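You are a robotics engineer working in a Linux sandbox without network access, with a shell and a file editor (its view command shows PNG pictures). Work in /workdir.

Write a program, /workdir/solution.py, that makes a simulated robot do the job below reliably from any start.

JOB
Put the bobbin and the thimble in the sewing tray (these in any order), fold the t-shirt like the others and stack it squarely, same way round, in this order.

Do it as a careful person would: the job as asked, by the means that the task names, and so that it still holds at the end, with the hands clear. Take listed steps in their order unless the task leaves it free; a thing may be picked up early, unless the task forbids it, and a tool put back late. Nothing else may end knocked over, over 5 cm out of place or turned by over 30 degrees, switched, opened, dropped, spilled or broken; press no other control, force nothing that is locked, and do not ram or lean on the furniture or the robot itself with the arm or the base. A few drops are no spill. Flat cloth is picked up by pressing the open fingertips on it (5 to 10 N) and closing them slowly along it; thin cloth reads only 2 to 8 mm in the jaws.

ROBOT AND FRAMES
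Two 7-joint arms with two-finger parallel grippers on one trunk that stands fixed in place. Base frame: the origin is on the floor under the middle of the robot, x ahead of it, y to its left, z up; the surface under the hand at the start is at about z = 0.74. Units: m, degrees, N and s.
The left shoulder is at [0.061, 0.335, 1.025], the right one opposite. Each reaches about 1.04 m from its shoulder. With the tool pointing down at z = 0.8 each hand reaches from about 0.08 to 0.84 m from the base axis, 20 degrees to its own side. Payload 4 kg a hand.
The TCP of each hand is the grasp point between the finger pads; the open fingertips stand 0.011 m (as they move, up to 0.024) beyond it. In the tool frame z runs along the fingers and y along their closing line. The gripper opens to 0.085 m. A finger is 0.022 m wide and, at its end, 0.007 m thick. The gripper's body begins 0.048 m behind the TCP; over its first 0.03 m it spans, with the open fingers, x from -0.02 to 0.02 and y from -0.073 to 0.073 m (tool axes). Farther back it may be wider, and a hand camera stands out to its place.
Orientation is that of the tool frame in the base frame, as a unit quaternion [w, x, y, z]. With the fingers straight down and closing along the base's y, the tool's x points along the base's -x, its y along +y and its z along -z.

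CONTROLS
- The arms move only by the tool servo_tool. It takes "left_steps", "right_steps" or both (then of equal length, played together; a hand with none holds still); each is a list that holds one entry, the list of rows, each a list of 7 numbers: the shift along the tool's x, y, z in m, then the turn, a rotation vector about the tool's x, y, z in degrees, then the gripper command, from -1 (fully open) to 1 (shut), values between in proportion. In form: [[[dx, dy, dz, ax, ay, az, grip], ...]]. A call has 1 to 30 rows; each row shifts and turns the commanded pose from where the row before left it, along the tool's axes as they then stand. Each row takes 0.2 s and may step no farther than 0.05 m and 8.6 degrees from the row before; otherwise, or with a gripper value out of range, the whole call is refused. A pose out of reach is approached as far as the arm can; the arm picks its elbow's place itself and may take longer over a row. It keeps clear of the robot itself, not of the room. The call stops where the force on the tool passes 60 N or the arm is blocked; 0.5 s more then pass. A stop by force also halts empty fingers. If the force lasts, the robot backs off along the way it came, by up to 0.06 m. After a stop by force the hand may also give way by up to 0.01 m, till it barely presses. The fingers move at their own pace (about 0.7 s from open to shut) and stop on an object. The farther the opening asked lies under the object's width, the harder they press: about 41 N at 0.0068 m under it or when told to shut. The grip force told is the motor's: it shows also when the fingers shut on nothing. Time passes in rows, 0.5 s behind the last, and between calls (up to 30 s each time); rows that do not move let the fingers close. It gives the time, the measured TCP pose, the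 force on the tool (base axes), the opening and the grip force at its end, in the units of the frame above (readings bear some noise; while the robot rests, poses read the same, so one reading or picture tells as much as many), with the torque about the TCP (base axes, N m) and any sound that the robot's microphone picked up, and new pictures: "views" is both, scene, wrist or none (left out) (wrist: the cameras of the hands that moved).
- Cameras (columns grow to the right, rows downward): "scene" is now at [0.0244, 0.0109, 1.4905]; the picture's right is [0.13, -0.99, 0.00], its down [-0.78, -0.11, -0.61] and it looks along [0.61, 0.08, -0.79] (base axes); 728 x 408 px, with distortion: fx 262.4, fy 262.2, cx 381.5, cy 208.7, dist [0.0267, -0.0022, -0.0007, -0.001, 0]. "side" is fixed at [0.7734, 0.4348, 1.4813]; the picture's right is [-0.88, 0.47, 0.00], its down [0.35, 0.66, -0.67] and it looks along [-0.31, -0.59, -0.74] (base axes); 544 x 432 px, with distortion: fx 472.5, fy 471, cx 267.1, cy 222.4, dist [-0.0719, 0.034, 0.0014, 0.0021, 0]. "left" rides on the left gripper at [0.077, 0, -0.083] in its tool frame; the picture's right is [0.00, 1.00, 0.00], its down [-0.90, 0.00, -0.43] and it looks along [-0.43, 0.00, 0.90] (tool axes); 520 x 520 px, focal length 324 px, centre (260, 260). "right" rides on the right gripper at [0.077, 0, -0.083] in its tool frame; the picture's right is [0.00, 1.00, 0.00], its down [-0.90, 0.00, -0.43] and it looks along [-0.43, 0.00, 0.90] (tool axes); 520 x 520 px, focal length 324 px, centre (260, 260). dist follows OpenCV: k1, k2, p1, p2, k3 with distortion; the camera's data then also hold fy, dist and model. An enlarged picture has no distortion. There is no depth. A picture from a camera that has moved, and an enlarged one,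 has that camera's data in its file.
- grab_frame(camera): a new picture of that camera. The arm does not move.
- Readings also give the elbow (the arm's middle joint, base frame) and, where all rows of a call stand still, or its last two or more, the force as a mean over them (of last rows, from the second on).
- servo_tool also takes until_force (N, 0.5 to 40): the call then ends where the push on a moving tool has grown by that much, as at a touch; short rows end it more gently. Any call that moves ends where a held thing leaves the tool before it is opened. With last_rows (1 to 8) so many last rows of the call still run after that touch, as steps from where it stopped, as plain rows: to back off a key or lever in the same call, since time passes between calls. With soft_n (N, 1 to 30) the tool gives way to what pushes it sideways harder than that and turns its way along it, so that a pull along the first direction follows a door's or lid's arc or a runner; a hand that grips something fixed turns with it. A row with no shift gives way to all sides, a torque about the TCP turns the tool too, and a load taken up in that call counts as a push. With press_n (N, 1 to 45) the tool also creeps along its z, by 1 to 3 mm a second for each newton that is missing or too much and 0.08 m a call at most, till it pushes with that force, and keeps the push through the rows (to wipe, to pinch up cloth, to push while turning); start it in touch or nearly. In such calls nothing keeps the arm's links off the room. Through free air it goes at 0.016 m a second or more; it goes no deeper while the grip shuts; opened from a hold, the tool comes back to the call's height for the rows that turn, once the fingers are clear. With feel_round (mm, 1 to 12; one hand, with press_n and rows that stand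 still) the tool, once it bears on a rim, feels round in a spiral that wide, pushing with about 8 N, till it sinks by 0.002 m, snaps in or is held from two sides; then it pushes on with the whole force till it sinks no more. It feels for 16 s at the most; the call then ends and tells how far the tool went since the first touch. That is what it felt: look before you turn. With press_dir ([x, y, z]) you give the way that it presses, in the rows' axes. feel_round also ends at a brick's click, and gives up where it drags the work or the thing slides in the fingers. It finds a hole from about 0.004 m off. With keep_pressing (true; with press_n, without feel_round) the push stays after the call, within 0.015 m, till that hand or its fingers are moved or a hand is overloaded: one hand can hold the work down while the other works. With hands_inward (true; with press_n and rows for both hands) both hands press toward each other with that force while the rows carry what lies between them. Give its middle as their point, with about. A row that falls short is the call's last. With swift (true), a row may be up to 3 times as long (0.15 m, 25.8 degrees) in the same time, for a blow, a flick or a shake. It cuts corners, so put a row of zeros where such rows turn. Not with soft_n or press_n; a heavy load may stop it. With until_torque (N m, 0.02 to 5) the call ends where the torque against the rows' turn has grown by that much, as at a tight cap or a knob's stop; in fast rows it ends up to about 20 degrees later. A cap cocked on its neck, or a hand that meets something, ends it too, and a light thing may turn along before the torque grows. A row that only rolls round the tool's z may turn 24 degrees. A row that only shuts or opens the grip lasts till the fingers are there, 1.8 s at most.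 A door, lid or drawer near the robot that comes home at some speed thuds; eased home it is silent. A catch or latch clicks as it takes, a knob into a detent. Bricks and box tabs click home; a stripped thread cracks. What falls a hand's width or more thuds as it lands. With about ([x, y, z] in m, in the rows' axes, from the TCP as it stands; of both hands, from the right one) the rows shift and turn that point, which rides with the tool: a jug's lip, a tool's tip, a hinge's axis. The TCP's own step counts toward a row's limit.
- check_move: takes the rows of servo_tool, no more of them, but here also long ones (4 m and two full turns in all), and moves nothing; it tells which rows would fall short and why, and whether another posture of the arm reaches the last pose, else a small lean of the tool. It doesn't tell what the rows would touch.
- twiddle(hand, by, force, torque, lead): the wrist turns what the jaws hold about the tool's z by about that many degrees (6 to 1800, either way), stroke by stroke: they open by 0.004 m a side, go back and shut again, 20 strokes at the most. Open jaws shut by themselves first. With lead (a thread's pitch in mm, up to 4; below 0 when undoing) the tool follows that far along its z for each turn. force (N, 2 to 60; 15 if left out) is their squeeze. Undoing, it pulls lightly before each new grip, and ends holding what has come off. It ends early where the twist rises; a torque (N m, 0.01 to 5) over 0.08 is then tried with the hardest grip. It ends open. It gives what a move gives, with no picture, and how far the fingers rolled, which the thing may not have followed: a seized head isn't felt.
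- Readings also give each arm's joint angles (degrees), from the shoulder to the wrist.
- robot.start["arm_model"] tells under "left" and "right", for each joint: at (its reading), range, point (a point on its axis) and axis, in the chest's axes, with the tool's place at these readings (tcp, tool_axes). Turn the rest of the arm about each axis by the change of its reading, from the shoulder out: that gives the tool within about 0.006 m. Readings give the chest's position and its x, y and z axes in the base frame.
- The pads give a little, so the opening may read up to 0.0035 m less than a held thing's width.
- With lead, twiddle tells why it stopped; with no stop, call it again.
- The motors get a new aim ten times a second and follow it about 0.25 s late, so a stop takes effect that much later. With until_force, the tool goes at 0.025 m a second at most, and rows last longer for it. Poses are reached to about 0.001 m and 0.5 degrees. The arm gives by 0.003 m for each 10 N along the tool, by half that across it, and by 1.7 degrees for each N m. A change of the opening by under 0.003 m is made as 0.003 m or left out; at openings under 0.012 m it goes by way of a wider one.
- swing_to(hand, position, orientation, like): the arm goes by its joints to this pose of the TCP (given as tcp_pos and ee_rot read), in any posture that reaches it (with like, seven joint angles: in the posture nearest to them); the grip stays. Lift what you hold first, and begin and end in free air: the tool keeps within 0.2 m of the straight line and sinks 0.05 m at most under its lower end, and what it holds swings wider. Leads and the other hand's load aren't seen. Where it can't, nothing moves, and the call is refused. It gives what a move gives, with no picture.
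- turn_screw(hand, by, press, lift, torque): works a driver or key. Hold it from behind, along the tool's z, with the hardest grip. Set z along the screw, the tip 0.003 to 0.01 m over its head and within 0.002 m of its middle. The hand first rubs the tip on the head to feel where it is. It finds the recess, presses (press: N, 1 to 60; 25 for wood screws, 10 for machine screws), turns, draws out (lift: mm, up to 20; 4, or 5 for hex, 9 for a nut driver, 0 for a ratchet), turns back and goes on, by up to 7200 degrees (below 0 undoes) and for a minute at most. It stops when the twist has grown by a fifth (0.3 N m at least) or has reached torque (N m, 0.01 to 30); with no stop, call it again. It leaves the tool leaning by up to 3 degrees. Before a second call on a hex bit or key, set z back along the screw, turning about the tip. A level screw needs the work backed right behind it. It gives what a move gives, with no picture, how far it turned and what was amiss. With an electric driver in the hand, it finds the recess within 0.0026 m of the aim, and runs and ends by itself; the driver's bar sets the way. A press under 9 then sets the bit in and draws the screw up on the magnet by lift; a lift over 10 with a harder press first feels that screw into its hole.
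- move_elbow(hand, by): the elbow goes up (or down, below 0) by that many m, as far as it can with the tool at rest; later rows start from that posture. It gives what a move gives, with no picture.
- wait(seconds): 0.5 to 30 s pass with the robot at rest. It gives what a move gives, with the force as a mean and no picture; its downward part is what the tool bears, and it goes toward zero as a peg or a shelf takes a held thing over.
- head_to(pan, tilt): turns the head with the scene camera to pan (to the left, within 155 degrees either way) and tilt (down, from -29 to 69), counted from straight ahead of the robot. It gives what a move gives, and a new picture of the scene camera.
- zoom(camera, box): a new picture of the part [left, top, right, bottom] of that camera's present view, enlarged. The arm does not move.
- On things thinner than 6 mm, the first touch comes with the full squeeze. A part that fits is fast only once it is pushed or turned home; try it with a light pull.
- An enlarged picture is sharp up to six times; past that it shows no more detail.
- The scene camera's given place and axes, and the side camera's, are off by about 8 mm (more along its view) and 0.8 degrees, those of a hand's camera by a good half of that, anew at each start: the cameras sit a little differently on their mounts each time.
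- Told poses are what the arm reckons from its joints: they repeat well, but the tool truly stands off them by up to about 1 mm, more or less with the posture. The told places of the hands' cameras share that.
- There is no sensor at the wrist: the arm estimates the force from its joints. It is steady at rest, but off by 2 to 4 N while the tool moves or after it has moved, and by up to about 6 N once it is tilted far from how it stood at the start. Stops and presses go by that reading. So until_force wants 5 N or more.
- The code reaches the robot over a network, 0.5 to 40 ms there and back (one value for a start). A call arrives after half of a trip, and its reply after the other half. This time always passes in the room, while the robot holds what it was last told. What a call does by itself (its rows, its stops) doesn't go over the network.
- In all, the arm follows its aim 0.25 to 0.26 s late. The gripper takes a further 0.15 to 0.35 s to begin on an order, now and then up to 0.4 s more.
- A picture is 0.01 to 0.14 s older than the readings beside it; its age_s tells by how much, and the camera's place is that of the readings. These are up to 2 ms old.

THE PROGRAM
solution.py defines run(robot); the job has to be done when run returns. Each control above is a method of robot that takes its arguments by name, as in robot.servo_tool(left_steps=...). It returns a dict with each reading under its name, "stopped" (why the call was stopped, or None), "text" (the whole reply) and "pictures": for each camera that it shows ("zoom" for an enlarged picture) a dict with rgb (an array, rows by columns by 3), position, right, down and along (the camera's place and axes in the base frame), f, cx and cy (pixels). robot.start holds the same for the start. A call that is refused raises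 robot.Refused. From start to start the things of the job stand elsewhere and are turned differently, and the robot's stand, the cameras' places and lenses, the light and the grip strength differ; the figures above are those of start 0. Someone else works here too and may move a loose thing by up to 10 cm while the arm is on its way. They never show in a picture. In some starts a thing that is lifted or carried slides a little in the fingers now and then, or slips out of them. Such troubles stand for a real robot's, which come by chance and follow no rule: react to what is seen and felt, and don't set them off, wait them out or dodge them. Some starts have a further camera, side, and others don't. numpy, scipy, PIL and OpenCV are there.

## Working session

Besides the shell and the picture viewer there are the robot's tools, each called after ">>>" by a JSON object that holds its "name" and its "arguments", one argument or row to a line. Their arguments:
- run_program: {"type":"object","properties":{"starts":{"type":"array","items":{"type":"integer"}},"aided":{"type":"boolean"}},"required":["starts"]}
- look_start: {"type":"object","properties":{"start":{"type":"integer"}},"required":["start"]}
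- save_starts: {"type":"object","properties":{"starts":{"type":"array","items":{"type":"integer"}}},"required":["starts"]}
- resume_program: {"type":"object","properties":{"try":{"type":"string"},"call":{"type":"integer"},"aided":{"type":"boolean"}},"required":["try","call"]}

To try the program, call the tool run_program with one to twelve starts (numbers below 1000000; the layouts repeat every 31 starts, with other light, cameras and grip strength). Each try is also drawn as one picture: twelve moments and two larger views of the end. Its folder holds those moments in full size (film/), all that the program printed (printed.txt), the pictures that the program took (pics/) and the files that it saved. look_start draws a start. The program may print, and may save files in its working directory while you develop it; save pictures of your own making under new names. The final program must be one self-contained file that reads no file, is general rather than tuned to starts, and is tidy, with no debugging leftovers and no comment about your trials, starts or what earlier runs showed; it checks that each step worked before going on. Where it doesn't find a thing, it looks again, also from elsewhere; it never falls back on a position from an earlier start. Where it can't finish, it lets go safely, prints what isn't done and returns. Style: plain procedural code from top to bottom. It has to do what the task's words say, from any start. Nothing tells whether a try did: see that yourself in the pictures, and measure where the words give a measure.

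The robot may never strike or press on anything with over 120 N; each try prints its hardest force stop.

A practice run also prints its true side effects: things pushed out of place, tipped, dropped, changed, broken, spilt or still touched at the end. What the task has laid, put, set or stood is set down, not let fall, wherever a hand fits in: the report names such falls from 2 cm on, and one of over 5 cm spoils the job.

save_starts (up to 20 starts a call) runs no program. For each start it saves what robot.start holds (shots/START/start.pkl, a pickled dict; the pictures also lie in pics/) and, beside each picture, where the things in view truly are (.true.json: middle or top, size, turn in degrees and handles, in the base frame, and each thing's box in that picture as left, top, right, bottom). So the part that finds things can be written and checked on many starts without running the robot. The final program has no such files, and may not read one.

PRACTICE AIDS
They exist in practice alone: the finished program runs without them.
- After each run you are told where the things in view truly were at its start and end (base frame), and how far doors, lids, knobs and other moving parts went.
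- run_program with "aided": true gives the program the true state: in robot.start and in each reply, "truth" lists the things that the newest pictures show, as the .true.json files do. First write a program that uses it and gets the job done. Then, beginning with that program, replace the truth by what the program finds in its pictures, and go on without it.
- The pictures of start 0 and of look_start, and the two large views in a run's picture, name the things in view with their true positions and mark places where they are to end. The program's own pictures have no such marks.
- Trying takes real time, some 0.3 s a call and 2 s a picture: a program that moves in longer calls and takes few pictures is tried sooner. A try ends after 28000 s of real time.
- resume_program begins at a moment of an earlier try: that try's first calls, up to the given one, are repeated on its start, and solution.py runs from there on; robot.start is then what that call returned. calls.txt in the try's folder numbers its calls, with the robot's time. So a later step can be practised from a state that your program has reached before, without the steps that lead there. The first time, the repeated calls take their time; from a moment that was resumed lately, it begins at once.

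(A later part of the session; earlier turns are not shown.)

```bash
cd /workdir; cat src/b_sight.py src/c_scene.py
```

```text
# ---------------------------------------------------------------- cameras

WOOD = np.array([0.35, 0.24])        # the table's yellow and red tint, to which each camera is balanced


def view_of(reply, camera):
    """A picture with its camera's data, two tints of each pixel and a mask of what the robot leaves in sight."""
    shot = reply["pictures"][camera]
    logs = np.log(cv2.GaussianBlur(shot["rgb"].astype(np.float32), (0, 0), 0.8) + 8)
    tints = np.stack([logs[..., 1] - logs[..., 2], logs[..., 0] - logs[..., 1]], -1)
    view = {"camera": camera, "rgb": shot["rgb"], "position": np.array(shot["position"], float),
            "axes": np.array([shot["right"], shot["down"], shot["along"]], float).T,
            "lens": np.array([[shot["f"], 0, shot["cx"]], [0, shot.get("fy", shot["f"]), shot["cy"]], [0, 0, 1]], float),
            "dist": np.array(shot.get("dist", np.zeros(5)), float), "bright": logs[..., 1].copy()}
    clear = np.ones(logs.shape[:2], np.uint8)
    if camera in HANDS:
        clear[305:, :150] = clear[305:, 360:] = clear[475:] = 0
    for hand in set(HANDS) - {camera}:
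        joints = np.array(reply[hand + "_joint angles"], float)
        middles = np.vstack([balls(hand, joints), chain(hand, joints)[0][:2]])
        depths = (middles - view["position"]) @ view["axes"][:, 2]
        for pixel, depth, radius in zip(project(view, middles), depths, np.r_[np.maximum(RADII, 0.04), 0.06, 0.06]):
            if depth > 0.08:
                cv2.circle(clear, tuple(int(p) for p in pixel), int(shot["f"] * (radius + 0.012) / depth), 0, -1)
    woody = tints[(clear > 0) & (abs(tints - WOOD) < [0.24, 0.2]).all(-1) & (tints.sum(-1) > 0.33)]
    casts = state["casts"].setdefault(camera, [])
    if len(woody) > 5000:
        casts.append(np.median(woody, 0) - WOOD)
    yellow, red = np.moveaxis(tints - (np.median(casts, 0) if casts else 0), -1, 0).astype(np.float32)
    warmth, bright = yellow + red, view["bright"]
    around = cv2.medianBlur((np.clip(warmth, 0, 1) * 255).astype(np.uint8), 41) / 255
    grey = warmth < np.where(around > 0.1, np.minimum(0.6 * around, 0.36), 0.36)
    glare = (logs[..., 0] > np.log(250)) & (logs[..., 2] < np.log(240)) & (yellow > 0.08) & (yellow < 0.57) & ~grey
    wood = glare | (abs(yellow - WOOD[0]) < 0.22) & (abs(red - WOOD[1]) < 0.17) & (warmth > 0.33)
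    cloth = ndimage.binary_dilation(yellow > 0.72, iterations=5, mask=yellow > 0.58).astype(np.uint8)
    cloth = ndimage.binary_fill_holes(cv2.morphologyEx(cloth, cv2.MORPH_CLOSE, np.ones((7, 7))))
    lit = bright > np.median(bright[wood | cloth]) - 0.62
    kinds = {"cloth": cloth, "blue": (yellow < -0.35) & (red < 0), "pink": (red - yellow > 0.36) & (red > 0.2),
             "metal": grey & lit & (yellow > -0.2) & (red < 0.22), "bare": wood & lit}
    low = (kinds["bare"] | cloth).astype(np.uint8)
    kinds["low"] = cv2.erode(cv2.morphologyEx(low, cv2.MORPH_CLOSE, np.ones((4, 4))), np.ones((7, 7)))
    for name, layer in {"yellow": yellow, "red": red, "bright": bright, **kinds}.items():
        view[name] = np.where(clear > 0, layer, np.nan).astype(np.float32)
    return view


def placement(view, mount=None):
    """The camera's place and axes, put right by what is known of its mount."""
    mount = state["mount"].get(view["camera"], np.zeros(6)) if mount is None else mount
    return view["position"] + view["axes"] @ mount[:3], view["axes"] @ turn(mount[3:])


def project(view, points):
    position, axes = placement(view)
    local = (np.asarray(points, float) - position) @ axes
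    x, y = np.moveaxis(np.clip(local[..., :2] / np.maximum(local[..., 2:], 1e-3), -2.5, 2.5), -1, 0)
    k1, k2, p1, p2, k3 = view["dist"]
    r = x * x + y * y
    bent = np.stack([x * k + 2 * p1 * x * y + p2 * (r + 2 * x * x), y * k + p1 * (r + 2 * y * y) + 2 * p2 * x * y], -1)
    return bent * np.diag(view["lens"])[:2] + view["lens"][:2, 2]


def sight_lines(view, pixels):
    """Unit directions through the pixels, in the camera's own axes."""
    flat = cv2.undistortPoints(np.asarray(pixels, float).reshape(-1, 1, 2), view["lens"], view["dist"])[:, 0]
    lines = np.c_[flat, np.ones(len(flat))]
    return lines / norm(lines)[:, None]


def on_level(view, pixels, height):
    """Where the sight lines through the pixels meet the level that far above the table."""
    position, axes = placement(view)
    lines = sight_lines(view, pixels) @ axes.T
    return (position + lines * ((TABLE_Z + height - position[2]) / np.minimum(lines[:, 2], -1e-3))[:, None])[:, :2]


def sample(view, layer, points):
    """One layer of the view at the pixels that show these points (rows, columns, 3); NaN where none does."""
    pixels = project(view, points).astype(np.float32)
    return cv2.remap(view[layer], pixels[..., 0], pixels[..., 1], cv2.INTER_LINEAR, borderValue=np.nan)


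def behind(view, points, height, level):
    """Where the view's sight lines through the points at that height meet the other level."""
    eye = placement(view)[0]
    return eye[:2] + (points - eye[:2]) * (eye[2] - TABLE_Z - level) / (eye[2] - TABLE_Z - height)


def agreed(views, kind, points, unseen=0.0):
    """How far all the views that show each point agree that it is of this kind, from 0 to 1."""
    return np.nan_to_num(np.fmin.reduce([sample(view, kind, points) for view in views]), nan=unseen)


def grid_round(centre, half, cell):
    steps = np.arange(-half, half + cell / 2, cell)
    return np.asarray(centre)[:2] + np.stack(np.meshgrid(steps, steps, indexing="ij"), -1)


def viewpoint(target, distance, yaw, slant):
    """The spot from which a hand's camera has the target in the part of its picture that the fingers leave free.
    The line of sight slants as a lean does."""
    lean = slant - 11 * heading(yaw)
    sight = np.array([-0.077, 0, 0.083 + TIP]) - distance * np.array([-0.19, 0, 0.98])
    return np.array([*(at_height(target, 0.0) + tool_axes(yaw, lean) @ sight), yaw, *lean])


def look(robot, target, distance, yaw=None, slant=(0.0, 0.0), hand=None):
    """A list with a hand's picture of the target, as nearly as asked as is safe, or an empty one. The picture's
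    columns run along the yaw."""
    hand = hand or state["eye"]
    other = HANDS[1 - HANDS.index(hand)]
    middle = middle_yaw(hand, target)
    yaws = [middle, middle + 60] if yaw is None else [middle + wrap(yaw - middle, 180), middle + wrap(yaw - middle + 90, 180) * 0.5]
    options = []
    for yaw, size, way in [(yaws[0], 0, 0)] + list(itertools.product(yaws, (8, 16, 26, 38), range(0, 360, 45))):
        where = viewpoint(target, distance, yaw, np.asarray(slant) + size * heading(middle + 180 + way))
        joints = {hand: elbow_up(hand, where), other: state["rest"][other][1]}
        margin = safety({hand: where[None, None]}, joints)[0].min()
        options.append((size + 14 * (yaw != yaws[0]) + 10 * max(1.5 - margin, 0) + UNSAFE * (margin < 0), where, joints[hand]))
        if options[-1][0] == size < 20:
            break
    cost, where, joints = min(options, key=lambda option: option[0])
    if cost >= UNSAFE:
        return []
    travel(robot, {hand: (where, joints)})
    return [view_of(hold_still(robot, {hand: 0.085}, views="wrist"), hand)]


def calibrate(views):
    """Finds how the cameras truly sit on their mounts, so that the sight lines to the same marks meet."""
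    sift, marks = cv2.SIFT_create(1500, contrastThreshold=0.012), []
    for view in views:
        grey = cv2.cvtColor(view["rgb"], cv2.COLOR_RGB2GRAY)
        points, looks = sift.detectAndCompute(cv2.GaussianBlur(grey, (0, 0), 0.7), np.isfinite(view["bright"]).astype(np.uint8))
        marks.append((sight_lines(view, np.array([p.pt for p in points]) - 0.25), looks))
    pairs = []
    for i in range(len(views)):
        for j in range(i):
            found = cv2.BFMatcher().knnMatch(marks[i][1], marks[j][1], k=2)
            a, b = np.array([(m.queryIdx, m.trainIdx) for m, n in found if m.distance < 0.8 * n.distance] + [(0, 0)]).T
            pairs.append([views[i], marks[i][0][a], views[j], marks[j][0][b]])
    cameras = sorted({view["camera"] for view in views})
    doubt = np.array([0.005] * 3 + [0.008] * 3)

    def meeting(mounts, one, a, two, b):
        mounts = dict(zip(cameras, mounts.reshape(-1, 6) * doubt))
        (p, first), (q, second) = placement(one, mounts[one["camera"]]), placement(two, mounts[two["camera"]])
        a, b = a @ first.T, b @ second.T
        across = np.cross(a, b)
        size = np.maximum(norm(across), 1e-6)
        return across @ (q - p) / size, p[2] + a[:, 2] * (np.cross(q - p, b) * across).sum(1) / size ** 2 - TABLE_Z

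    mounts = np.zeros(6 * len(cameras))
    for limit in (0.02, 0.005, 0.002):
        kept = []
        for one, a, two, b in pairs:
            gap, height = meeting(mounts, one, a, two, b)
            good = (abs(gap) < limit) & (height > -0.005 - limit) & (height < 0.12)
            kept.append((one, a[good], two, b[good]))
        mounts = least_squares(lambda m: np.concatenate([meeting(m, *pair)[0] * 4 / limit for pair in kept] + [m]),
                               mounts, loss="soft_l1").x
    state["mount"].update(zip(cameras, mounts.reshape(-1, 6) * doubt))


# ---------------------------------------------------------------- the table and what is on it

TRAY_HEIGHT = 0.028
PILE_HEIGHT = 0.04


def find_table(views):
    """Finds the table's direction, the walls that stand at its edges and its front edge."""
    grid = grid_round(state["middle"], 0.85, 0.004)
    points = at_height(grid, 0.0)
    edges, outward, warmths = [], [], []
    for view in views:
        warmth = np.clip(sample(view, "yellow", points) + sample(view, "red", points), 0.1, 0.62)
        slope = np.nan_to_num(-np.stack(np.gradient(cv2.GaussianBlur(warmth, (0, 0), 1.5)), -1))
        edge = (norm(slope) > 0.04) & (norm(grid - view["position"][:2]) < 2.2 * (view["position"][2] - TABLE_Z))
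        edge &= norm(slope) > 0.85 * ndimage.maximum_filter(norm(slope), 3)
        edges.append(grid[edge])
        outward.append(bearing(slope[edge]))
        warmths.append(warmth)
    edges, outward = np.vstack(edges), np.concatenate(outward)
    warm = cv2.erode(np.nan_to_num(np.fmin.reduce(warmths)), np.ones((7, 7))) > 0.48
    wood = max(blobs(warm & (norm(grid - state["middle"]) < 0.5), grid), key=len)[::5]

    known = {90 * round(wrap(bearing(-normal) - state["table"][0]) / 90): -offset for normal, offset in state["walls"]}

    def wall_toward(angle, side):
        """The longest straight border between wood and grey with no wood beyond it: its length and its offset."""
        offsets = edges[abs(wrap(outward - angle - side)) < 15] @ heading(angle + side)
        offsets = offsets[offsets > np.percentile(wood @ heading(angle + side), 98) - 0.01]
        if side in known or -side in known:
            offsets = offsets[abs(offsets - known.get(side, np.inf)) < 0.07]
        if len(offsets) < 20:
            return 0, 0.0, side
        counts = np.exp(-((offsets[::5, None] - offsets) / 0.007) ** 2).sum(1)
        return counts.max(), np.median(offsets[abs(offsets - offsets[::5][counts.argmax()]) < 0.01]), side

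    fits = []
    for angle in state["table"][0] + np.arange(-4, 4, 0.2) if known else bearing(state["middle"]) + np.arange(-50, 50, 0.5):
        back, side = wall_toward(angle, 0), max(wall_toward(angle, -90), wall_toward(angle, 90))
        fits.append((np.sqrt(back[0]) + np.sqrt(side[0]), angle, back, side))
    _, angle, *found = max(fits)
    walls = {side: offset - 0.025 for side, offset in known.items()} | {side: offset for length, offset, side in found if length > 25}
    if 0 not in walls:
        raise GiveUp("the table's far edge is not to be seen")
    state["walls"] = [(-heading(angle + side), -walls[side]) for side in sorted(walls, key=abs)]

    depths = -state["walls"][0][1] - np.arange(0.4, 0.9, 0.002)
    across = state["middle"] @ heading(angle + 90) + np.arange(-0.5, 0.5, 0.005)
    strip = depths[:, None, None] * heading(angle) + across[:, None] * heading(angle + 90)
    steps = []
    for view in views:
        colour = np.stack([sample(view, layer, at_height(strip, 0.0)) for layer in ("bright", "yellow", "red")], -1)
        step = np.minimum(norm((np.roll(colour, 3, 0) - np.roll(colour, -3, 0)) * [1, 2, 2]), 0.25)
        steps.append(step * np.roll(sample(view, "bare", at_height(strip, 0.0)), 4, 0))
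    steps = np.where(on_table(strip, None) > 0, steps, np.nan)
    score = np.nansum(steps, (0, 2)) / (np.isfinite(steps).sum((0, 2)) + 40)
    state["table"] = angle, depths[5:-5][score[5:-5].argmax()]


def blobs(mask, grid):
    """The pieces of a mask over a grid, each as its points."""
    labels, count = ndimage.label(mask)
    return [grid[box][labels[box] == i + 1] for i, box in enumerate(ndimage.find_objects(labels))]


def find_work(views):
    """The middle of the cloth on the table, roughly."""
    grid = grid_round((0.6, 0.0), 0.9, 0.005)
    cloth = cv2.erode(agreed(views, "cloth", at_height(grid, 0.02)), np.ones((7, 7))) > 0.5
    pieces = [piece for piece in blobs(cloth, grid) if len(piece) > 120]
    return np.vstack(pieces).mean(0) if pieces else None


def on_table(points, front=0.0):
    """How far inside the walls the points lie and, unless front is None, inside the front edge moved out by that."""
    gaps = [points @ normal - offset for normal, offset in state["walls"]]
    if front is not None:
        gaps.append(points @ heading(state["table"][0]) - state["table"][1] + front)
    return np.min(gaps, 0)


# A "box" is a rectangle on the table: its middle, the direction of its length, and its length and width.

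def box_gap(points, box):
    """How far the points lie outside the box; below 0 inside it."""
    centre, angle, size = box
    beyond = abs((points - centre) @ np.array([heading(angle), heading(angle + 90)]).T) - np.asarray(size) / 2
    return norm(np.maximum(beyond, 0)) + np.minimum(beyond.max(-1), 0)


def find_tray(views, near, within):
    """The box of the tray's rim, or None."""
    grid = grid_round(near, within, 0.002)
    blue = ndimage.binary_closing(agreed(views, "blue", at_height(grid, TRAY_HEIGHT)) > 0.5, iterations=2)
    pieces = [piece for piece in blobs(ndimage.binary_fill_holes(blue), grid) if 2000 < len(piece) < 5000]
    if not pieces:
        return None
    centre, size, angle = cv2.minAreaRect(min(pieces, key=lambda piece: norm(piece.mean(0) - near)).astype(np.float32))
    return np.array(centre), angle + 90 * (size[1] > size[0]), np.sort(size)[::-1]


def find_pile(views, near, within, height=PILE_HEIGHT):
    """The box of the top shirt of the pile, lengthwise toward its collar, or None."""
    grid = grid_round(near, within, 0.002)
    prints = [piece.mean(0) for piece in blobs(agreed(views, "pink", at_height(grid, height - 0.004)) > 0.5, grid) if len(piece) > 220]
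    round_it = 0.05 * heading(np.arange(0, 360, 5.0))[None]
    prints = [place for place in prints if agreed(views, "cloth", at_height(place + round_it, height - 0.004)).mean() > 0.8]
    if not prints:
        return None
    centre = flower = min(prints, key=lambda place: norm(place - near))
    out, across = np.arange(0.06, 0.125, 0.001), np.arange(-0.06, 0.061, 0.003)

    def border(angle):
        """How sharply the cloth ends in that direction, and where."""
        strip = centre + out[:, None, None] * heading(angle) + across[:, None] * heading(angle + 90)
        share = agreed(views, "cloth", at_height(strip, height - 0.01)).mean(1)
        drop = -np.gradient(ndimage.gaussian_filter1d(share, 2.0))
        return drop.max(), out[drop.argmax()]

    for _ in range(2):
        borders = np.array([border(angle) for angle in range(360)]).reshape(4, 90, 2)
        angle = int(ndimage.gaussian_filter1d(borders[..., 0].sum(0), 2.0, mode="wrap").argmax())
        reaches = borders[:, angle, 1]
        centre = centre + reaches @ heading(angle + np.arange(0, 360, 90)) / 2
    sizes = reaches + np.roll(reaches, 2)

    # The collar's seams show as fine lines on one side of the print.
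    seams = np.zeros(4)
    for side, view in itertools.product(range(4), views):
        ring = flower + np.arange(0.039, 0.06, 0.001)[:, None, None] * heading(angle + 90 * side + np.arange(-25, 25, 1.0))
        shade = cv2.GaussianBlur(sample(view, "bright", at_height(ring, height - 0.004)), (0, 0), 4, sigmaY=1)
        seams[side] += np.nan_to_num(abs(np.diff(shade, 2, axis=0)).mean(), nan=0.002)
    side = int(seams.argmax())
    trace("pile", centre, angle + 90 * side, sizes, seams * 1000 / len(views), flower - centre)  #D
    return centre, wrap(angle + 90.0 * side), np.array([sizes[side], sizes[side - 1]])


def map_clutter(views):
    """Maps what else stands on the table: a thing can only be where no picture shows the table through it."""
    cell = 0.01
    grid = grid_round(state["middle"], 0.8, cell)
    solid, heights = (on_table(grid) > 0.025) & (box_gap(grid, state["tray"]) > 0.02) & (box_gap(grid, state["pile"]) > 0.02), np.zeros(grid.shape[:2])
    for level in np.arange(0.0, 0.32, cell):
        solid &= np.nan_to_num(np.fmax.reduce([sample(view, "low", at_height(grid, level)) for view in views])) < 0.5
        if level == 0:
            labels = ndimage.label(ndimage.binary_dilation(solid))[0]
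            solid &= np.bincount(labels[solid], minlength=labels.max() + 1)[labels] > 30
        heights[solid] = level + cell
    state["heights"] = grid, heights
    mark_obstacles()


def mark_obstacles():
    """Turns the clutter, the tray and the pile into distances for the arms to keep."""
    grid, heights = state["heights"]
    cell = grid[1, 0, 0] - grid[0, 0, 0]
    heights = np.maximum.reduce([heights, TRAY_HEIGHT * (box_gap(grid, state["tray"]) < 0), PILE_HEIGHT * (box_gap(grid, state["pile"]) < 0)])
    empty = np.arange(0.0, 0.6, cell) >= heights[..., None]
    distances = ndimage.distance_transform_edt(empty) - ndimage.distance_transform_edt(~empty) - np.where(empty, 0.3, -0.7)
    state["clutter"] = at_height(grid[0, 0], 0.0), cell, distances * cell
    state["floor"] = ndimage.distance_transform_edt(state["heights"][1] == 0) * cell - cell / 2


def clutter_gap(points):
    """How far the points on the table lie from the clutter."""
    corner, cell, _ = state["clutter"]
    return ndimage.map_coordinates(state["floor"], np.moveaxis((points - corner[:2]) / cell, -1, 0), order=1, mode="nearest")


def choose_rests():
    """Gives each hand a place to wait, near the robot and away from the work."""
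    state["rest"] = {}
    for hand, side in zip(HANDS, (1, -1)):
        options = []
        for outward, height in itertools.product((20, 5, -10, -25, -40), (0.28, 0.34)):
            place = shoulder(hand) + 0.34 * heading(state["table"][0] + side * outward)
            where = spot(place, height, middle_yaw(hand, place))
            joints = elbow_up(hand, where)
            options.append((min(safety({hand: where[None, None]}, {hand: joints})[0].min(), 1.5), where, joints))
        state["rest"][hand] = max(options, key=lambda option: option[0])[1:]


def see_again(robot, name):
    """Looks closely at the tray or the pile, and from farther off if it is not there, and notes its box. Gives the views."""
    centre, angle, _ = state[name]
    for distance in (0.3, 0.4, 0.5):
        views = []
        for side in (-1, 1):
            views += look(robot, centre, distance, None, 10 * side * heading(angle + 300 * distance))
        box = {"tray": find_tray, "pile": find_pile}[name](views, centre, distance) if views else None
        if box:
            state[name] = box
            return views
    raise GiveUp("the %s is not to be found" % name)


def survey(robot):
    """Looks the table over with all cameras. Finds its edges, the tray, the pile and the clutter; gives the views."""
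    views = [view_of(robot.start, camera) for camera in ("scene",) + HANDS]
    for pan in (0, -35, 35, -70, 70, None):
        state["middle"] = find_work(views)
        if state["middle"] is not None:
            break
        if pan is None:
            raise GiveUp("no shirts are to be seen")
        views.append(view_of(note(robot.head_to(pan=pan, tilt=50)), "scene"))
    find_table(views)
    choose_rests()
    middle, (angle, front) = state["middle"], state["table"]
    state["eye"] = eye = min(HANDS, key=lambda hand: norm(middle - shoulder(hand)))
    other = HANDS[1 - HANDS.index(eye)]
    ahead = heading(angle)
    roomy = max((heading(angle + 90), heading(angle - 90)), key=lambda way: on_table(middle + 0.5 * way))
    edge = middle - ahead * (middle @ ahead - front)
    far, views = [view for view in views if view["camera"] == "scene"], []
    for hand, depth, aside, distance, turned, slant in (
            (other, 0.2, 0.38, 0.42, 0, 0), (other, 0.52, 0.38, 0.44, 0, 20), (other, 0.27, 0.25, 0.38, 75, 0),
            (eye, 0.17, 0.0, 0.42, 0, 0), (eye, 0.52, 0.0, 0.44, 0, 20), (eye, 0.25, 0.17, 0.4, 80, 0), (eye, 0.28, -0.05, 0.34, -60, 5)):
        views += look(robot, edge + depth * ahead + aside * roomy, distance, angle + turned, slant * ahead, hand)
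        if aside == 0 and depth < 0.2:
            far.append(view_of(robot.grab_frame(camera="scene") | {k: state["now"][k] for k in ("left_joint angles", "right_joint angles")}, "scene"))
    calibrate(views)
    for name, finder in (("tray", find_tray), ("pile", find_pile)):
        state[name] = finder(views, middle, 0.7) or finder(far, middle, 0.7) or (middle, angle, None)
    views += see_again(robot, "pile")
    if not find_tray(views, middle, 0.7):
        views += see_again(robot, "tray")
    find_table(views)
    state["doubt"] = 0.005
    map_clutter(views + far)
    choose_rests()
    trace_survey(views + far)  #D
    return views
```

```bash
cd /workdir; cat src/d_parts.py dev/hooks.py; cat tmp/s.sh tmp/strip.py tmp/g.py
```

```text
# ---------------------------------------------------------------- the bobbin and the thimble

# Each part's kind of pixel, the level at which its patch lies, its radius, and the fingertips' height for the grip.
PARTS = {"bobbin": ("pink", 0.026, 0.015, 0.009), "thimble": ("metal", 0.02, 0.01, 0.005)}


def find_part(views, name, near, within):
    """Where the part stands, or None."""
    kind, level, radius, _ = PARTS[name]
    cell = 0.001 if within < 0.2 else 0.002
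    grid = grid_round(near, within, cell)
    off = norm(grid_round((0, 0), 0.03, cell))
    disc, ring = (off < 0.8 * radius).astype(np.float32), ((off > radius + 0.008) & (off < radius + 0.015)).astype(np.float32)
    scores, patches = [], []
    for view in views:
        patch = sample(view, kind, at_height(grid, level))
        patch[on_table(behind(view, grid, level, 0.0)) < (0.002 if kind == "metal" else -0.03)] = np.nan
        seen = cv2.filter2D(np.isfinite(patch).astype(np.float32), -1, disc / disc.sum()) > 0.8
        patches.append(np.nan_to_num(patch))
        score = cv2.filter2D(patches[-1], -1, disc / disc.sum()) - 2 * cv2.filter2D(patches[-1], -1, ring / ring.sum())
        scores.append(np.where(seen, score, np.nan))
    score = np.nansum(scores, 0) / (np.isfinite(scores).sum(0) + 0.3)
    score[(on_table(grid, 0.03) < 0.03) | (clutter_gap(grid) < 0.03) | (box_gap(grid, state["pile"]) < 0)] = 0
    score -= 0.3 * np.maximum(norm(grid - state["middle"]) - 0.4, 0)
    trace("part", name, score.max(), grid[np.unravel_index(score.argmax(), score.shape)])  #D
    if score.max() < 0.2:
        return None
    place = grid[np.unravel_index(score.argmax(), score.shape)]
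    for _ in range(3):
        weights = np.sum(patches, 0) * (norm(grid - place) < radius + 0.009)
        place = np.average(grid.reshape(-1, 2), 0, weights.ravel())
    return place


def search_part(robot, name, near):
    """Looks for the part at the given place and then all round it. Gives its place, or None, and the last views."""
    depth, length = heading(state["table"][0]), heading(state["table"][0] + 90)
    for aside, distance in ((0 * depth, 0.3), (-0.12 * depth, 0.42), (0.2 * length, 0.42), (-0.2 * length, 0.42), (0.2 * depth, 0.42)):
        hand = min(HANDS, key=lambda h: norm(near + aside - shoulder(h)))
        views = look(robot, near + aside, distance, hand=hand)
        place = find_part(views, name, near + aside, 0.19 if distance < 0.4 else 0.35) if views else None
        if place is not None:
            break
    return place, views


def awkwardness(views, name, place):
    """For each yaw in steps of 15 degrees, how much is in the open fingers' way or points a corner at them."""
    kind, level, radius, _ = PARTS[name]
    yaws = np.arange(0, 180, 15)
    out = np.arange(radius + 0.012, 0.055, 0.003)
    feet = np.array([(a, b) for a in np.r_[out, -out] for b in np.arange(-0.014, 0.015, 0.004)])
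    points = place + feet[:, :1] * heading(yaws + 90)[:, None] + feet[:, 1:] * heading(yaws)[:, None]
    busy = sum(agreed(views, other, at_height(points, 0.015)) for other in ("cloth", "blue", "pink", "metal"))
    corners = place + (radius + 0.002) * heading(yaws[:, None] + np.add.outer([0, 90, 180, 270], [-14, -7, 0, 7, 14]).ravel())
    return dict(zip(yaws, 30 * busy.mean(1) + 30 * agreed(views, kind, at_height(corners, level - 0.006)).mean(1) ** 2))


def plan_part(name, place, slot, views):
    """A way that takes the part at its place and sets it down at the slot in the tray."""
    low = PARTS[name][3]
    costs, routes = awkwardness(views, name, place), []
    across = state["tray"][1]
    for hand in sorted(HANDS, key=lambda h: max(norm(place - shoulder(h)), norm(slot - shoulder(h)))):
        options = []
        for yaw in sorted(costs, key=lambda y: costs[y] + abs(wrap(y - middle_yaw(hand, place), 180)) / 90)[:2]:
            end = yaw + wrap(across - yaw, 180)
            upright = (8, 8, 3)
            options.append((costs[yaw], [
                key(place, 0.14, yaw, FIRM), key(place, 0.06, yaw, upright), key(place, low, yaw, upright),
                key(place, low + 0.04, yaw, upright), key(slot, low + 0.04, end, upright),
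                key(slot, low + 0.002, end, upright), key(slot, 0.13, end, FIRM)]))
        routes.append(plan({hand: options}))
        if routes[-1][0] < 6:
            break
    return min(routes, key=lambda route: route[0])


def pick_and_place(robot, name, place, slot, views):
    """One try at putting the part into the tray. Gives where to look for the part next."""
    radius = PARTS[name][2]
    spots = set_out(robot, plan_part(name, place, slot, views))
    (hand, way), = spots.items()
    state["grip"][hand] = grip_for(0.085)
    for _ in range(3):
        glide(robot, {hand: way[1:2]}, views="wrist")
        seen = find_part([view_of(state["now"], hand)], name, place, 0.04) if hand in state["now"]["pictures"] else None
        trace("hover", name, hand, place, seen)  #D
        if seen is None or norm(seen - place) > 0.02:
            glide(robot, {hand: way[:1]})
            return place
        shift, place = seen - place, seen
        way[:4, :2] += shift
        if norm(shift) < 0.005:
            break
    hold_still(robot, {hand: 2 * radius + 0.026})
    if not glide(robot, {hand: way[1:3]}, 0.02):
        hold_still(robot, {hand: 0})
    held = 1.4 * radius < opening(hand) < 2 * radius + 0.012
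    trace("grip", name, opening(hand), held)  #D
    if held and not glide(robot, {hand: way[3:5]}, 0.03) and opening(hand) > radius:
        touch_down(robot, hand, way[5], 0.005, 6)
        trace("set", here(hand), state["now"]["stopped"])  #D
    place = here(hand)[:2]
    hold_still(robot, {hand: 2 * radius + 0.016})
    glide(robot, {hand: [raised(here(hand), 0.11)]})
    return place


def put_parts_in_tray(robot, survey_views):
    """Puts both parts into the tray and sees that they are there."""
    places = {name: find_part(survey_views, name, state["middle"], 0.6) for name in PARTS}
    for name in PARTS:
        place, views = places[name], survey_views
        if place is None:
            place, views = search_part(robot, name, (state["middle"] + state["tray"][0]) / 2)
        for _ in range(8):
            if place is None or box_gap(place, state["tray"]) < -0.008:
                break
            centre, angle, size = state["tray"]
            slots = [centre + side * size[0] * 0.21 * heading(angle) for side in (1, -1)]
            inside = [p for other, p in places.items() if other != name and p is not None and box_gap(p, state["tray"]) < 0]
            slot = max(slots, key=lambda s: norm(s - inside[0]) if inside else -norm(s - place))
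            place, views = search_part(robot, name, pick_and_place(robot, name, place, slot, views))
            tray = find_tray(views, centre, 0.25) if views else None
            trace("tray", tray and tray[0] - centre)  #D
            if tray and norm(tray[0] - centre) > 0.02:
                see_again(robot, "tray")
                mark_obstacles()
        places[name] = place
        if place is None or box_gap(place, state["tray"]) > -0.008:
            raise GiveUp("the %s %s" % (name, "is not to be found" if place is None else "would not go into the tray"))
import time,os,sys,traceback,pickle
DRY=os.environ.get('DRY')
LOG=sys.stdout if DRY else open('log.txt','w')
np.set_printoptions(precision=3,suppress=True,linewidth=220)
TUNE={}
def T(n,d): return TUNE.get(n,d)
def fmt(a):
    if isinstance(a,(float,np.floating)): return '%.4g'%a
    if isinstance(a,(list,tuple)): return '('+' '.join(fmt(x) for x in a)+')'
    return str(a).replace('\n','') if isinstance(a,np.ndarray) else str(a)
def trace(*a): print('%.0f'%state['now']['time'],*[fmt(x) for x in a],file=LOG,flush=True)
def thing(n,r=None):
    for t in (r or state['now']).get('truth',[]):
        if t['name']==n: return t
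def trace_begin(robot):
    state['robot']=robot;state['t0']=time.time();state['n']=0;f=robot.start['pictures']['scene']['f']
    TUNE.update(variant(VAR.get(f,int(round(f*10))),f in VAR));trace('TUNE',TUNE)
def topview(v,c,r=0.26,res=0.001,h=0.006,marks=(),angle=0):
    g=grid_round((0,0),r,res)[::-1,::-1];g=c+g[...,:1]*heading(angle)+g[...,1:]*heading(angle+90)
    im=np.zeros(g.shape[:2]+(3,),np.uint8)
    for w in v[::-1]:
        p=project(w,at_height(g,h)).astype(np.float32);ok=np.isfinite(sample(w,'bright',at_height(g,h)))
        im[ok]=cv2.remap(w['rgb'][...,::-1].copy(),p[...,0],p[...,1],cv2.INTER_LINEAR)[ok]
    for pts,col in marks:
        pts=np.atleast_2d(pts)
        for q in pts:
            x,y=(q-c)@heading(angle),(q-c)@heading(angle+90);cv2.circle(im,(int(round((r-y)/res)),int(round((r-x)/res))),0 if len(pts)>30 else 3,col,-1)
    return im
def dev_relief(views,c,r,res,angle=0,top=0.11):
    g=grid_round((0,0),r,res)[::-1,::-1];g=c+g[...,:1]*heading(angle)+g[...,1:]*heading(angle+90);L=np.arange(-0.002,top,0.002);S=[]
    for v in views:
        b=np.log(v['rgb'].astype(np.float32).sum(2)+20);v['fine']=np.where(np.isfinite(v['bright']),cv2.GaussianBlur(b,(0,0),0.8)-cv2.GaussianBlur(b,(0,0),4),np.nan).astype(np.float32)
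    B=lambda x:cv2.GaussianBlur(x,(0,0),0.005/res)
    for l in L:
        p=[np.nan_to_num(sample(v,'fine',at_height(g,l))) for v in views]
        S.append(cv2.GaussianBlur(np.mean([B(a*b)/np.sqrt(B(a*a)*B(b*b)+1e-10) for a,b in itertools.combinations(p,2)],0),(0,0),1.5))
    return ndimage.median_filter(L[np.argmax(S,0)],5)
def heat(H,size): return cv2.resize(cv2.applyColorMap((np.clip(H/0.05,0,1)*255).astype(np.uint8),cv2.COLORMAP_TURBO),(size,size),interpolation=cv2.INTER_NEAREST)
def trace_survey(views):
    trace('mount',[np.r_[m[:3]*1000,np.degrees(m[3:])].round(1) for m in state['mount'].values()],'table',state['table'],[-o for n,o in state['walls']],'tray',state['tray'],'pile',state['pile'],'rest',[r[0] for r in state['rest'].values()])
    if DRY: return
    pickle.dump(({k:v for k,v in state.items() if k not in('robot','clutter','now')},[{k:v[k] for k in('camera','position')} for v in views]),open('state.pkl','wb'))
    g,h=state['heights'];a=topview(views[::-1][2:]+views[-2:],state['middle'],0.8,0.003,0);cv2.imwrite('map.jpg',np.hstack([a,heat(h[::-1,::-1]/6,len(a))]))
def trace_top(tag,views,outline,marks,*more):
    t=thing('baby t-shirt');trace(tag,*more,'top',t and t['top_z'])
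    if DRY: return
    c=(outline.max(0)+outline.min(0))/2;r=0.14 if tag in('heap','bundle') else 0.24;state['n']+=1
    a=topview(views,c,r,r/240,marks=[(outline[::2],(255,0,0)),(np.array(marks),(0,0,255))])
    cv2.imwrite('%s_%d.jpg'%(tag,state['n']),a);cv2.imwrite('%sH_%d.jpg'%(tag,state['n']),heat(H:=dev_relief(views,c,r,0.0015,top=0.07),len(a)))
    m=np.zeros(H.shape,np.uint8);cv2.fillPoly(m,[np.int32((r-(outline-c))[:,::-1]/0.0015)],1);trace('   relief',np.percentile(H[cv2.erode(m,np.ones((15,15)))>0],[5,50,90,99])*1000)
def trace_route(tag,route,bites=None):
    trace('route',tag,route[0],route[3],'real %.0f'%(time.time()-state['t0']),bites and [bites[h][route[3][h]][1] for h in bites])
    if route[0]>=UNSAFE or DRY and route[0]>15:
        hs=list(route[1]);c=np.array([route[1][h] for h in hs]);n=legs_of(c,0.05,12);w=cut(c,n);f=safety({h:w[i][None] for i,h in enumerate(hs)},{**{h:state['rest'][h][1] for h in HANDS},**route[2]})[0][0]
        nm=[h[0]+'.'+x for h in hs for x in['reach']+['J%d'%j for j in range(1,8)]+['trunk','table','back','side'][:2+len(state['walls'])]+['clutter']];nm+=['arms']*99;leg=np.repeat(np.arange(1,len(n)+1),n)
        trace('worst',sorted({nm[j]:'%s %.1f@%d'%(nm[j],f[:,j].min(),leg[f[:,j].argmin()]) for j in np.argsort(-f.min(0)) if f[:,j].min()<0.2}.values()))
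    for h,k in route[1].items(): trace('   ',h,' '.join('(%.0f,%.0f,%.0f)'%tuple(x[3:]) for x in k))
def trace_side(tag,lie):
    if DRY: return
    robot=state['robot'];c=(here('left')[:3]+here('right')[:3])/2-[0,0,0.17]
    for cam in('side','scene'):
        if cam not in robot.start['pictures']: continue
        v=view_of(robot.start,cam);u=project(v,c);h=0.24*v['lens'][0,0]/norm(c-v['position']);H,W=v['rgb'].shape[:2];h=min(h,H/2-1);u=np.clip(u,[h,h],[W-h,H-h])
        cv2.imwrite('%s_%s.jpg'%(tag,cam),robot.zoom(camera=cam,box=[int(u[0]-h),int(u[1]-h),int(u[0]+h),int(u[1]+h)])['pictures']['zoom']['rgb'][...,::-1])
def trace_end(robot,tag='end'):
    c,a,size=state['pile'];vs=[]
    for d in(a+90,a-90): vs+=look(robot,c,0.33,None,10*heading(d),'right')
    t=thing('baby t-shirt');trace('END',t and {k:t[k] for k in t if k in('corners','top_z','neck')},'real %.0f'%(time.time()-state['t0']))
    if DRY: return
    box=along_edges(np.array([c+i*size[0]/2*heading(a)+j*size[1]/2*heading(a+90) for i,j in((1,1),(-1,1),(-1,-1),(1,-1))]),0.002)
    im=topview(vs[::-1],c,0.14,0.28/480,0.06,[(box,(255,0,0))],a);cv2.imwrite(tag+'.jpg',im);cv2.imwrite(tag+'H.jpg',heat(dev_relief(vs,c,0.14,0.0012,a)-0.04,len(im)))
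JL=None if DRY else open('joints.txt','w')
def trace_note(r):
    if DRY: return
    print('%.1f'%r['time'],*[fmt(np.array(r[h+k],float).round(d)) for h in HANDS for k,d in(('_joint angles',0),('_tcp_pos',3),('_wrist_force',0),('_opening',4))],(r.get('stopped') or '')[:90],file=JL,flush=True)
    if r.get('stopped') and 'as much as was asked' not in r['stopped']: trace('STOP',r['stopped'][:110],*[np.array(r[h+'_joint angles']).round() for h in HANDS],*[np.array(r[h+'_wrist_force']).round() for h in HANDS])

def snap(robot,c,half=0.15):
    if DRY: return
    state['k']=state.get('k',0)+1
    for cam in('side','scene'):
        if cam not in robot.start['pictures']: continue
        v=view_of(robot.start,cam);u=project(v,c);h=half*v['lens'][0,0]/((c-v['position'])@v['axes'][:,2]);H,W=v['rgb'].shape[:2];h=min(h,H/2-1);u=np.clip(u,[h,h],[W-h,H-h])
        cv2.imwrite('m%s%02d.jpg'%(cam,state['k']),cv2.resize(robot.zoom(camera=cam,box=[int(u[0]-h),int(u[1]-h),int(u[0]+h),int(u[1]+h)])['pictures']['zoom']['rgb'][...,::-1],(400,400),interpolation=cv2.INTER_AREA))
def filmed(robot,goals,step,at):
    if not T('film',0): return carry(robot,goals,step)
    first=0
    for k in at:
        ok=carry(robot,stretch_of(goals,first,k+1),step);first=k+1
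        c=np.mean([here(h)[:3] for h in goals],0);c[2]=max(c[2]-0.06,0.78);snap(robot,c)
        if not ok: return ok
    return ok

def shot(robot,hand):
    if DRY or hand not in T('shots',()): return
    state['s']=state.get('s',0)+1
    cv2.imwrite('p%02d.jpg'%state['s'],robot.grab_frame(camera=hand)['pictures'][hand]['rgb'][220:480,130:390,::-1])
for d in $(ls -d /workdir/runs/$1_start* | sort -t t -k3 -n); do echo "== ${d##*start} $(grep -m1 TUNE $d/log.txt | cut -d' ' -f3- | tr -d "' ")"; awk '$2=="pinch"{printf "%s%.1f ", substr($3,1,1), $(NF-1)*1000} $2=="route"{printf "[%s %.0f] ",$3,$4} $2=="scooped"{printf "sc%.1f ",$3*1000} $2=="STOP"||$2=="GIVEUP"||/Error/{printf "<%s> ", substr($0,1,100)} END{print ""}' $d/log.txt; grep -E "^[0-9]+ side-?1" $d/log.txt | sed -E 's/.*\[\[(.*)\]\].*/\1/; s/0\.//g; s/ +/ /g' | tr '\n' '|'; echo; done
import sys,glob,re,cv2,numpy as np
# widths of the strip relative to the collar's middle
for d in sorted(glob.glob(f'/workdir/runs/{sys.argv[1]}_start*'),key=lambda r:int(r.split('start')[-1])):
    f=glob.glob(d+'/side1_*.jpg')
    if not f: continue
    im=cv2.imread(f[-1]).astype(np.float32);a=float(re.findall(r' side1 \(\(\[.*?\] (\S+)\)',open(d+'/log.txt').read())[-1])
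    m=(np.log(cv2.GaussianBlur(im[...,1],(0,0),1)+8)-np.log(cv2.GaussianBlur(im[...,0],(0,0),1)+8)>0.68).astype(np.uint8)
    m=cv2.morphologyEx(cv2.morphologyEx(m,cv2.MORPH_CLOSE,np.ones((5,5))),cv2.MORPH_OPEN,np.ones((3,3)))
    o=max(cv2.findContours(m,0,1)[0],key=lambda c:cv2.pointPolygonTest(c,(240,240),True))[:,0]
    p=np.c_[240-o[:,1],240-o[:,0]]/1000;r=np.radians(a);u=p@[np.cos(r),np.sin(r)];v=p@[np.sin(r),-np.cos(r)]
    top=u.max();tips=[v[k][u[k].argsort()[-8:]].mean() for k in(v<-0.01,v>0.01)];c=np.mean(tips)
    W=[(v[abs(u-top+x)<0.004].min()-c,v[abs(u-top+x)<0.004].max()-c) for x in(0.3,0.24,0.18,0.12,0.06)]
    print('%4s'%d.split('start')[-1],'tips %.0f'%((tips[1]-tips[0])*1000),'near',(-np.array(W)[:,0]*1000).round().astype(int),'far',(np.array(W)[:,1]*1000).round().astype(int))
import sys; sys.path.insert(0,'/workdir/tmp')
from mont import *
import glob,re
# g.py run starts patterns size cols
sz=int(sys.argv[4]);ims=[];lab=[];pats=sys.argv[3].split(',')
runs=sorted(glob.glob(f'/workdir/runs/{sys.argv[1]}_*'),key=lambda r:int(r.split('start')[-1]))
if sys.argv[2]!='all': runs=[f'/workdir/runs/{sys.argv[1]}_start{s}' for s in sys.argv[2].split(',')]
for r in runs:
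  for p in pats:
    for q in p.split('|'):
      fs=sorted(glob.glob(f'{r}/{q.rstrip("^")}.jpg'),key=lambda f:int(([0]+re.findall(r'(\d+)\.jpg',f))[-1]))
      if fs: break
    ims.append(cv2.resize(cv2.imread(fs[0 if q[-1]=='^' else -1]),(sz,sz),interpolation=cv2.INTER_AREA) if fs else np.zeros((sz,sz,3),np.uint8));lab.append(r.split('start')[-1] if p==pats[0] else '')
cv2.imwrite('/workdir/tmp/a.png',mont(ims,int(sys.argv[5]) if len(sys.argv)>5 else len(pats),None,lab))
```

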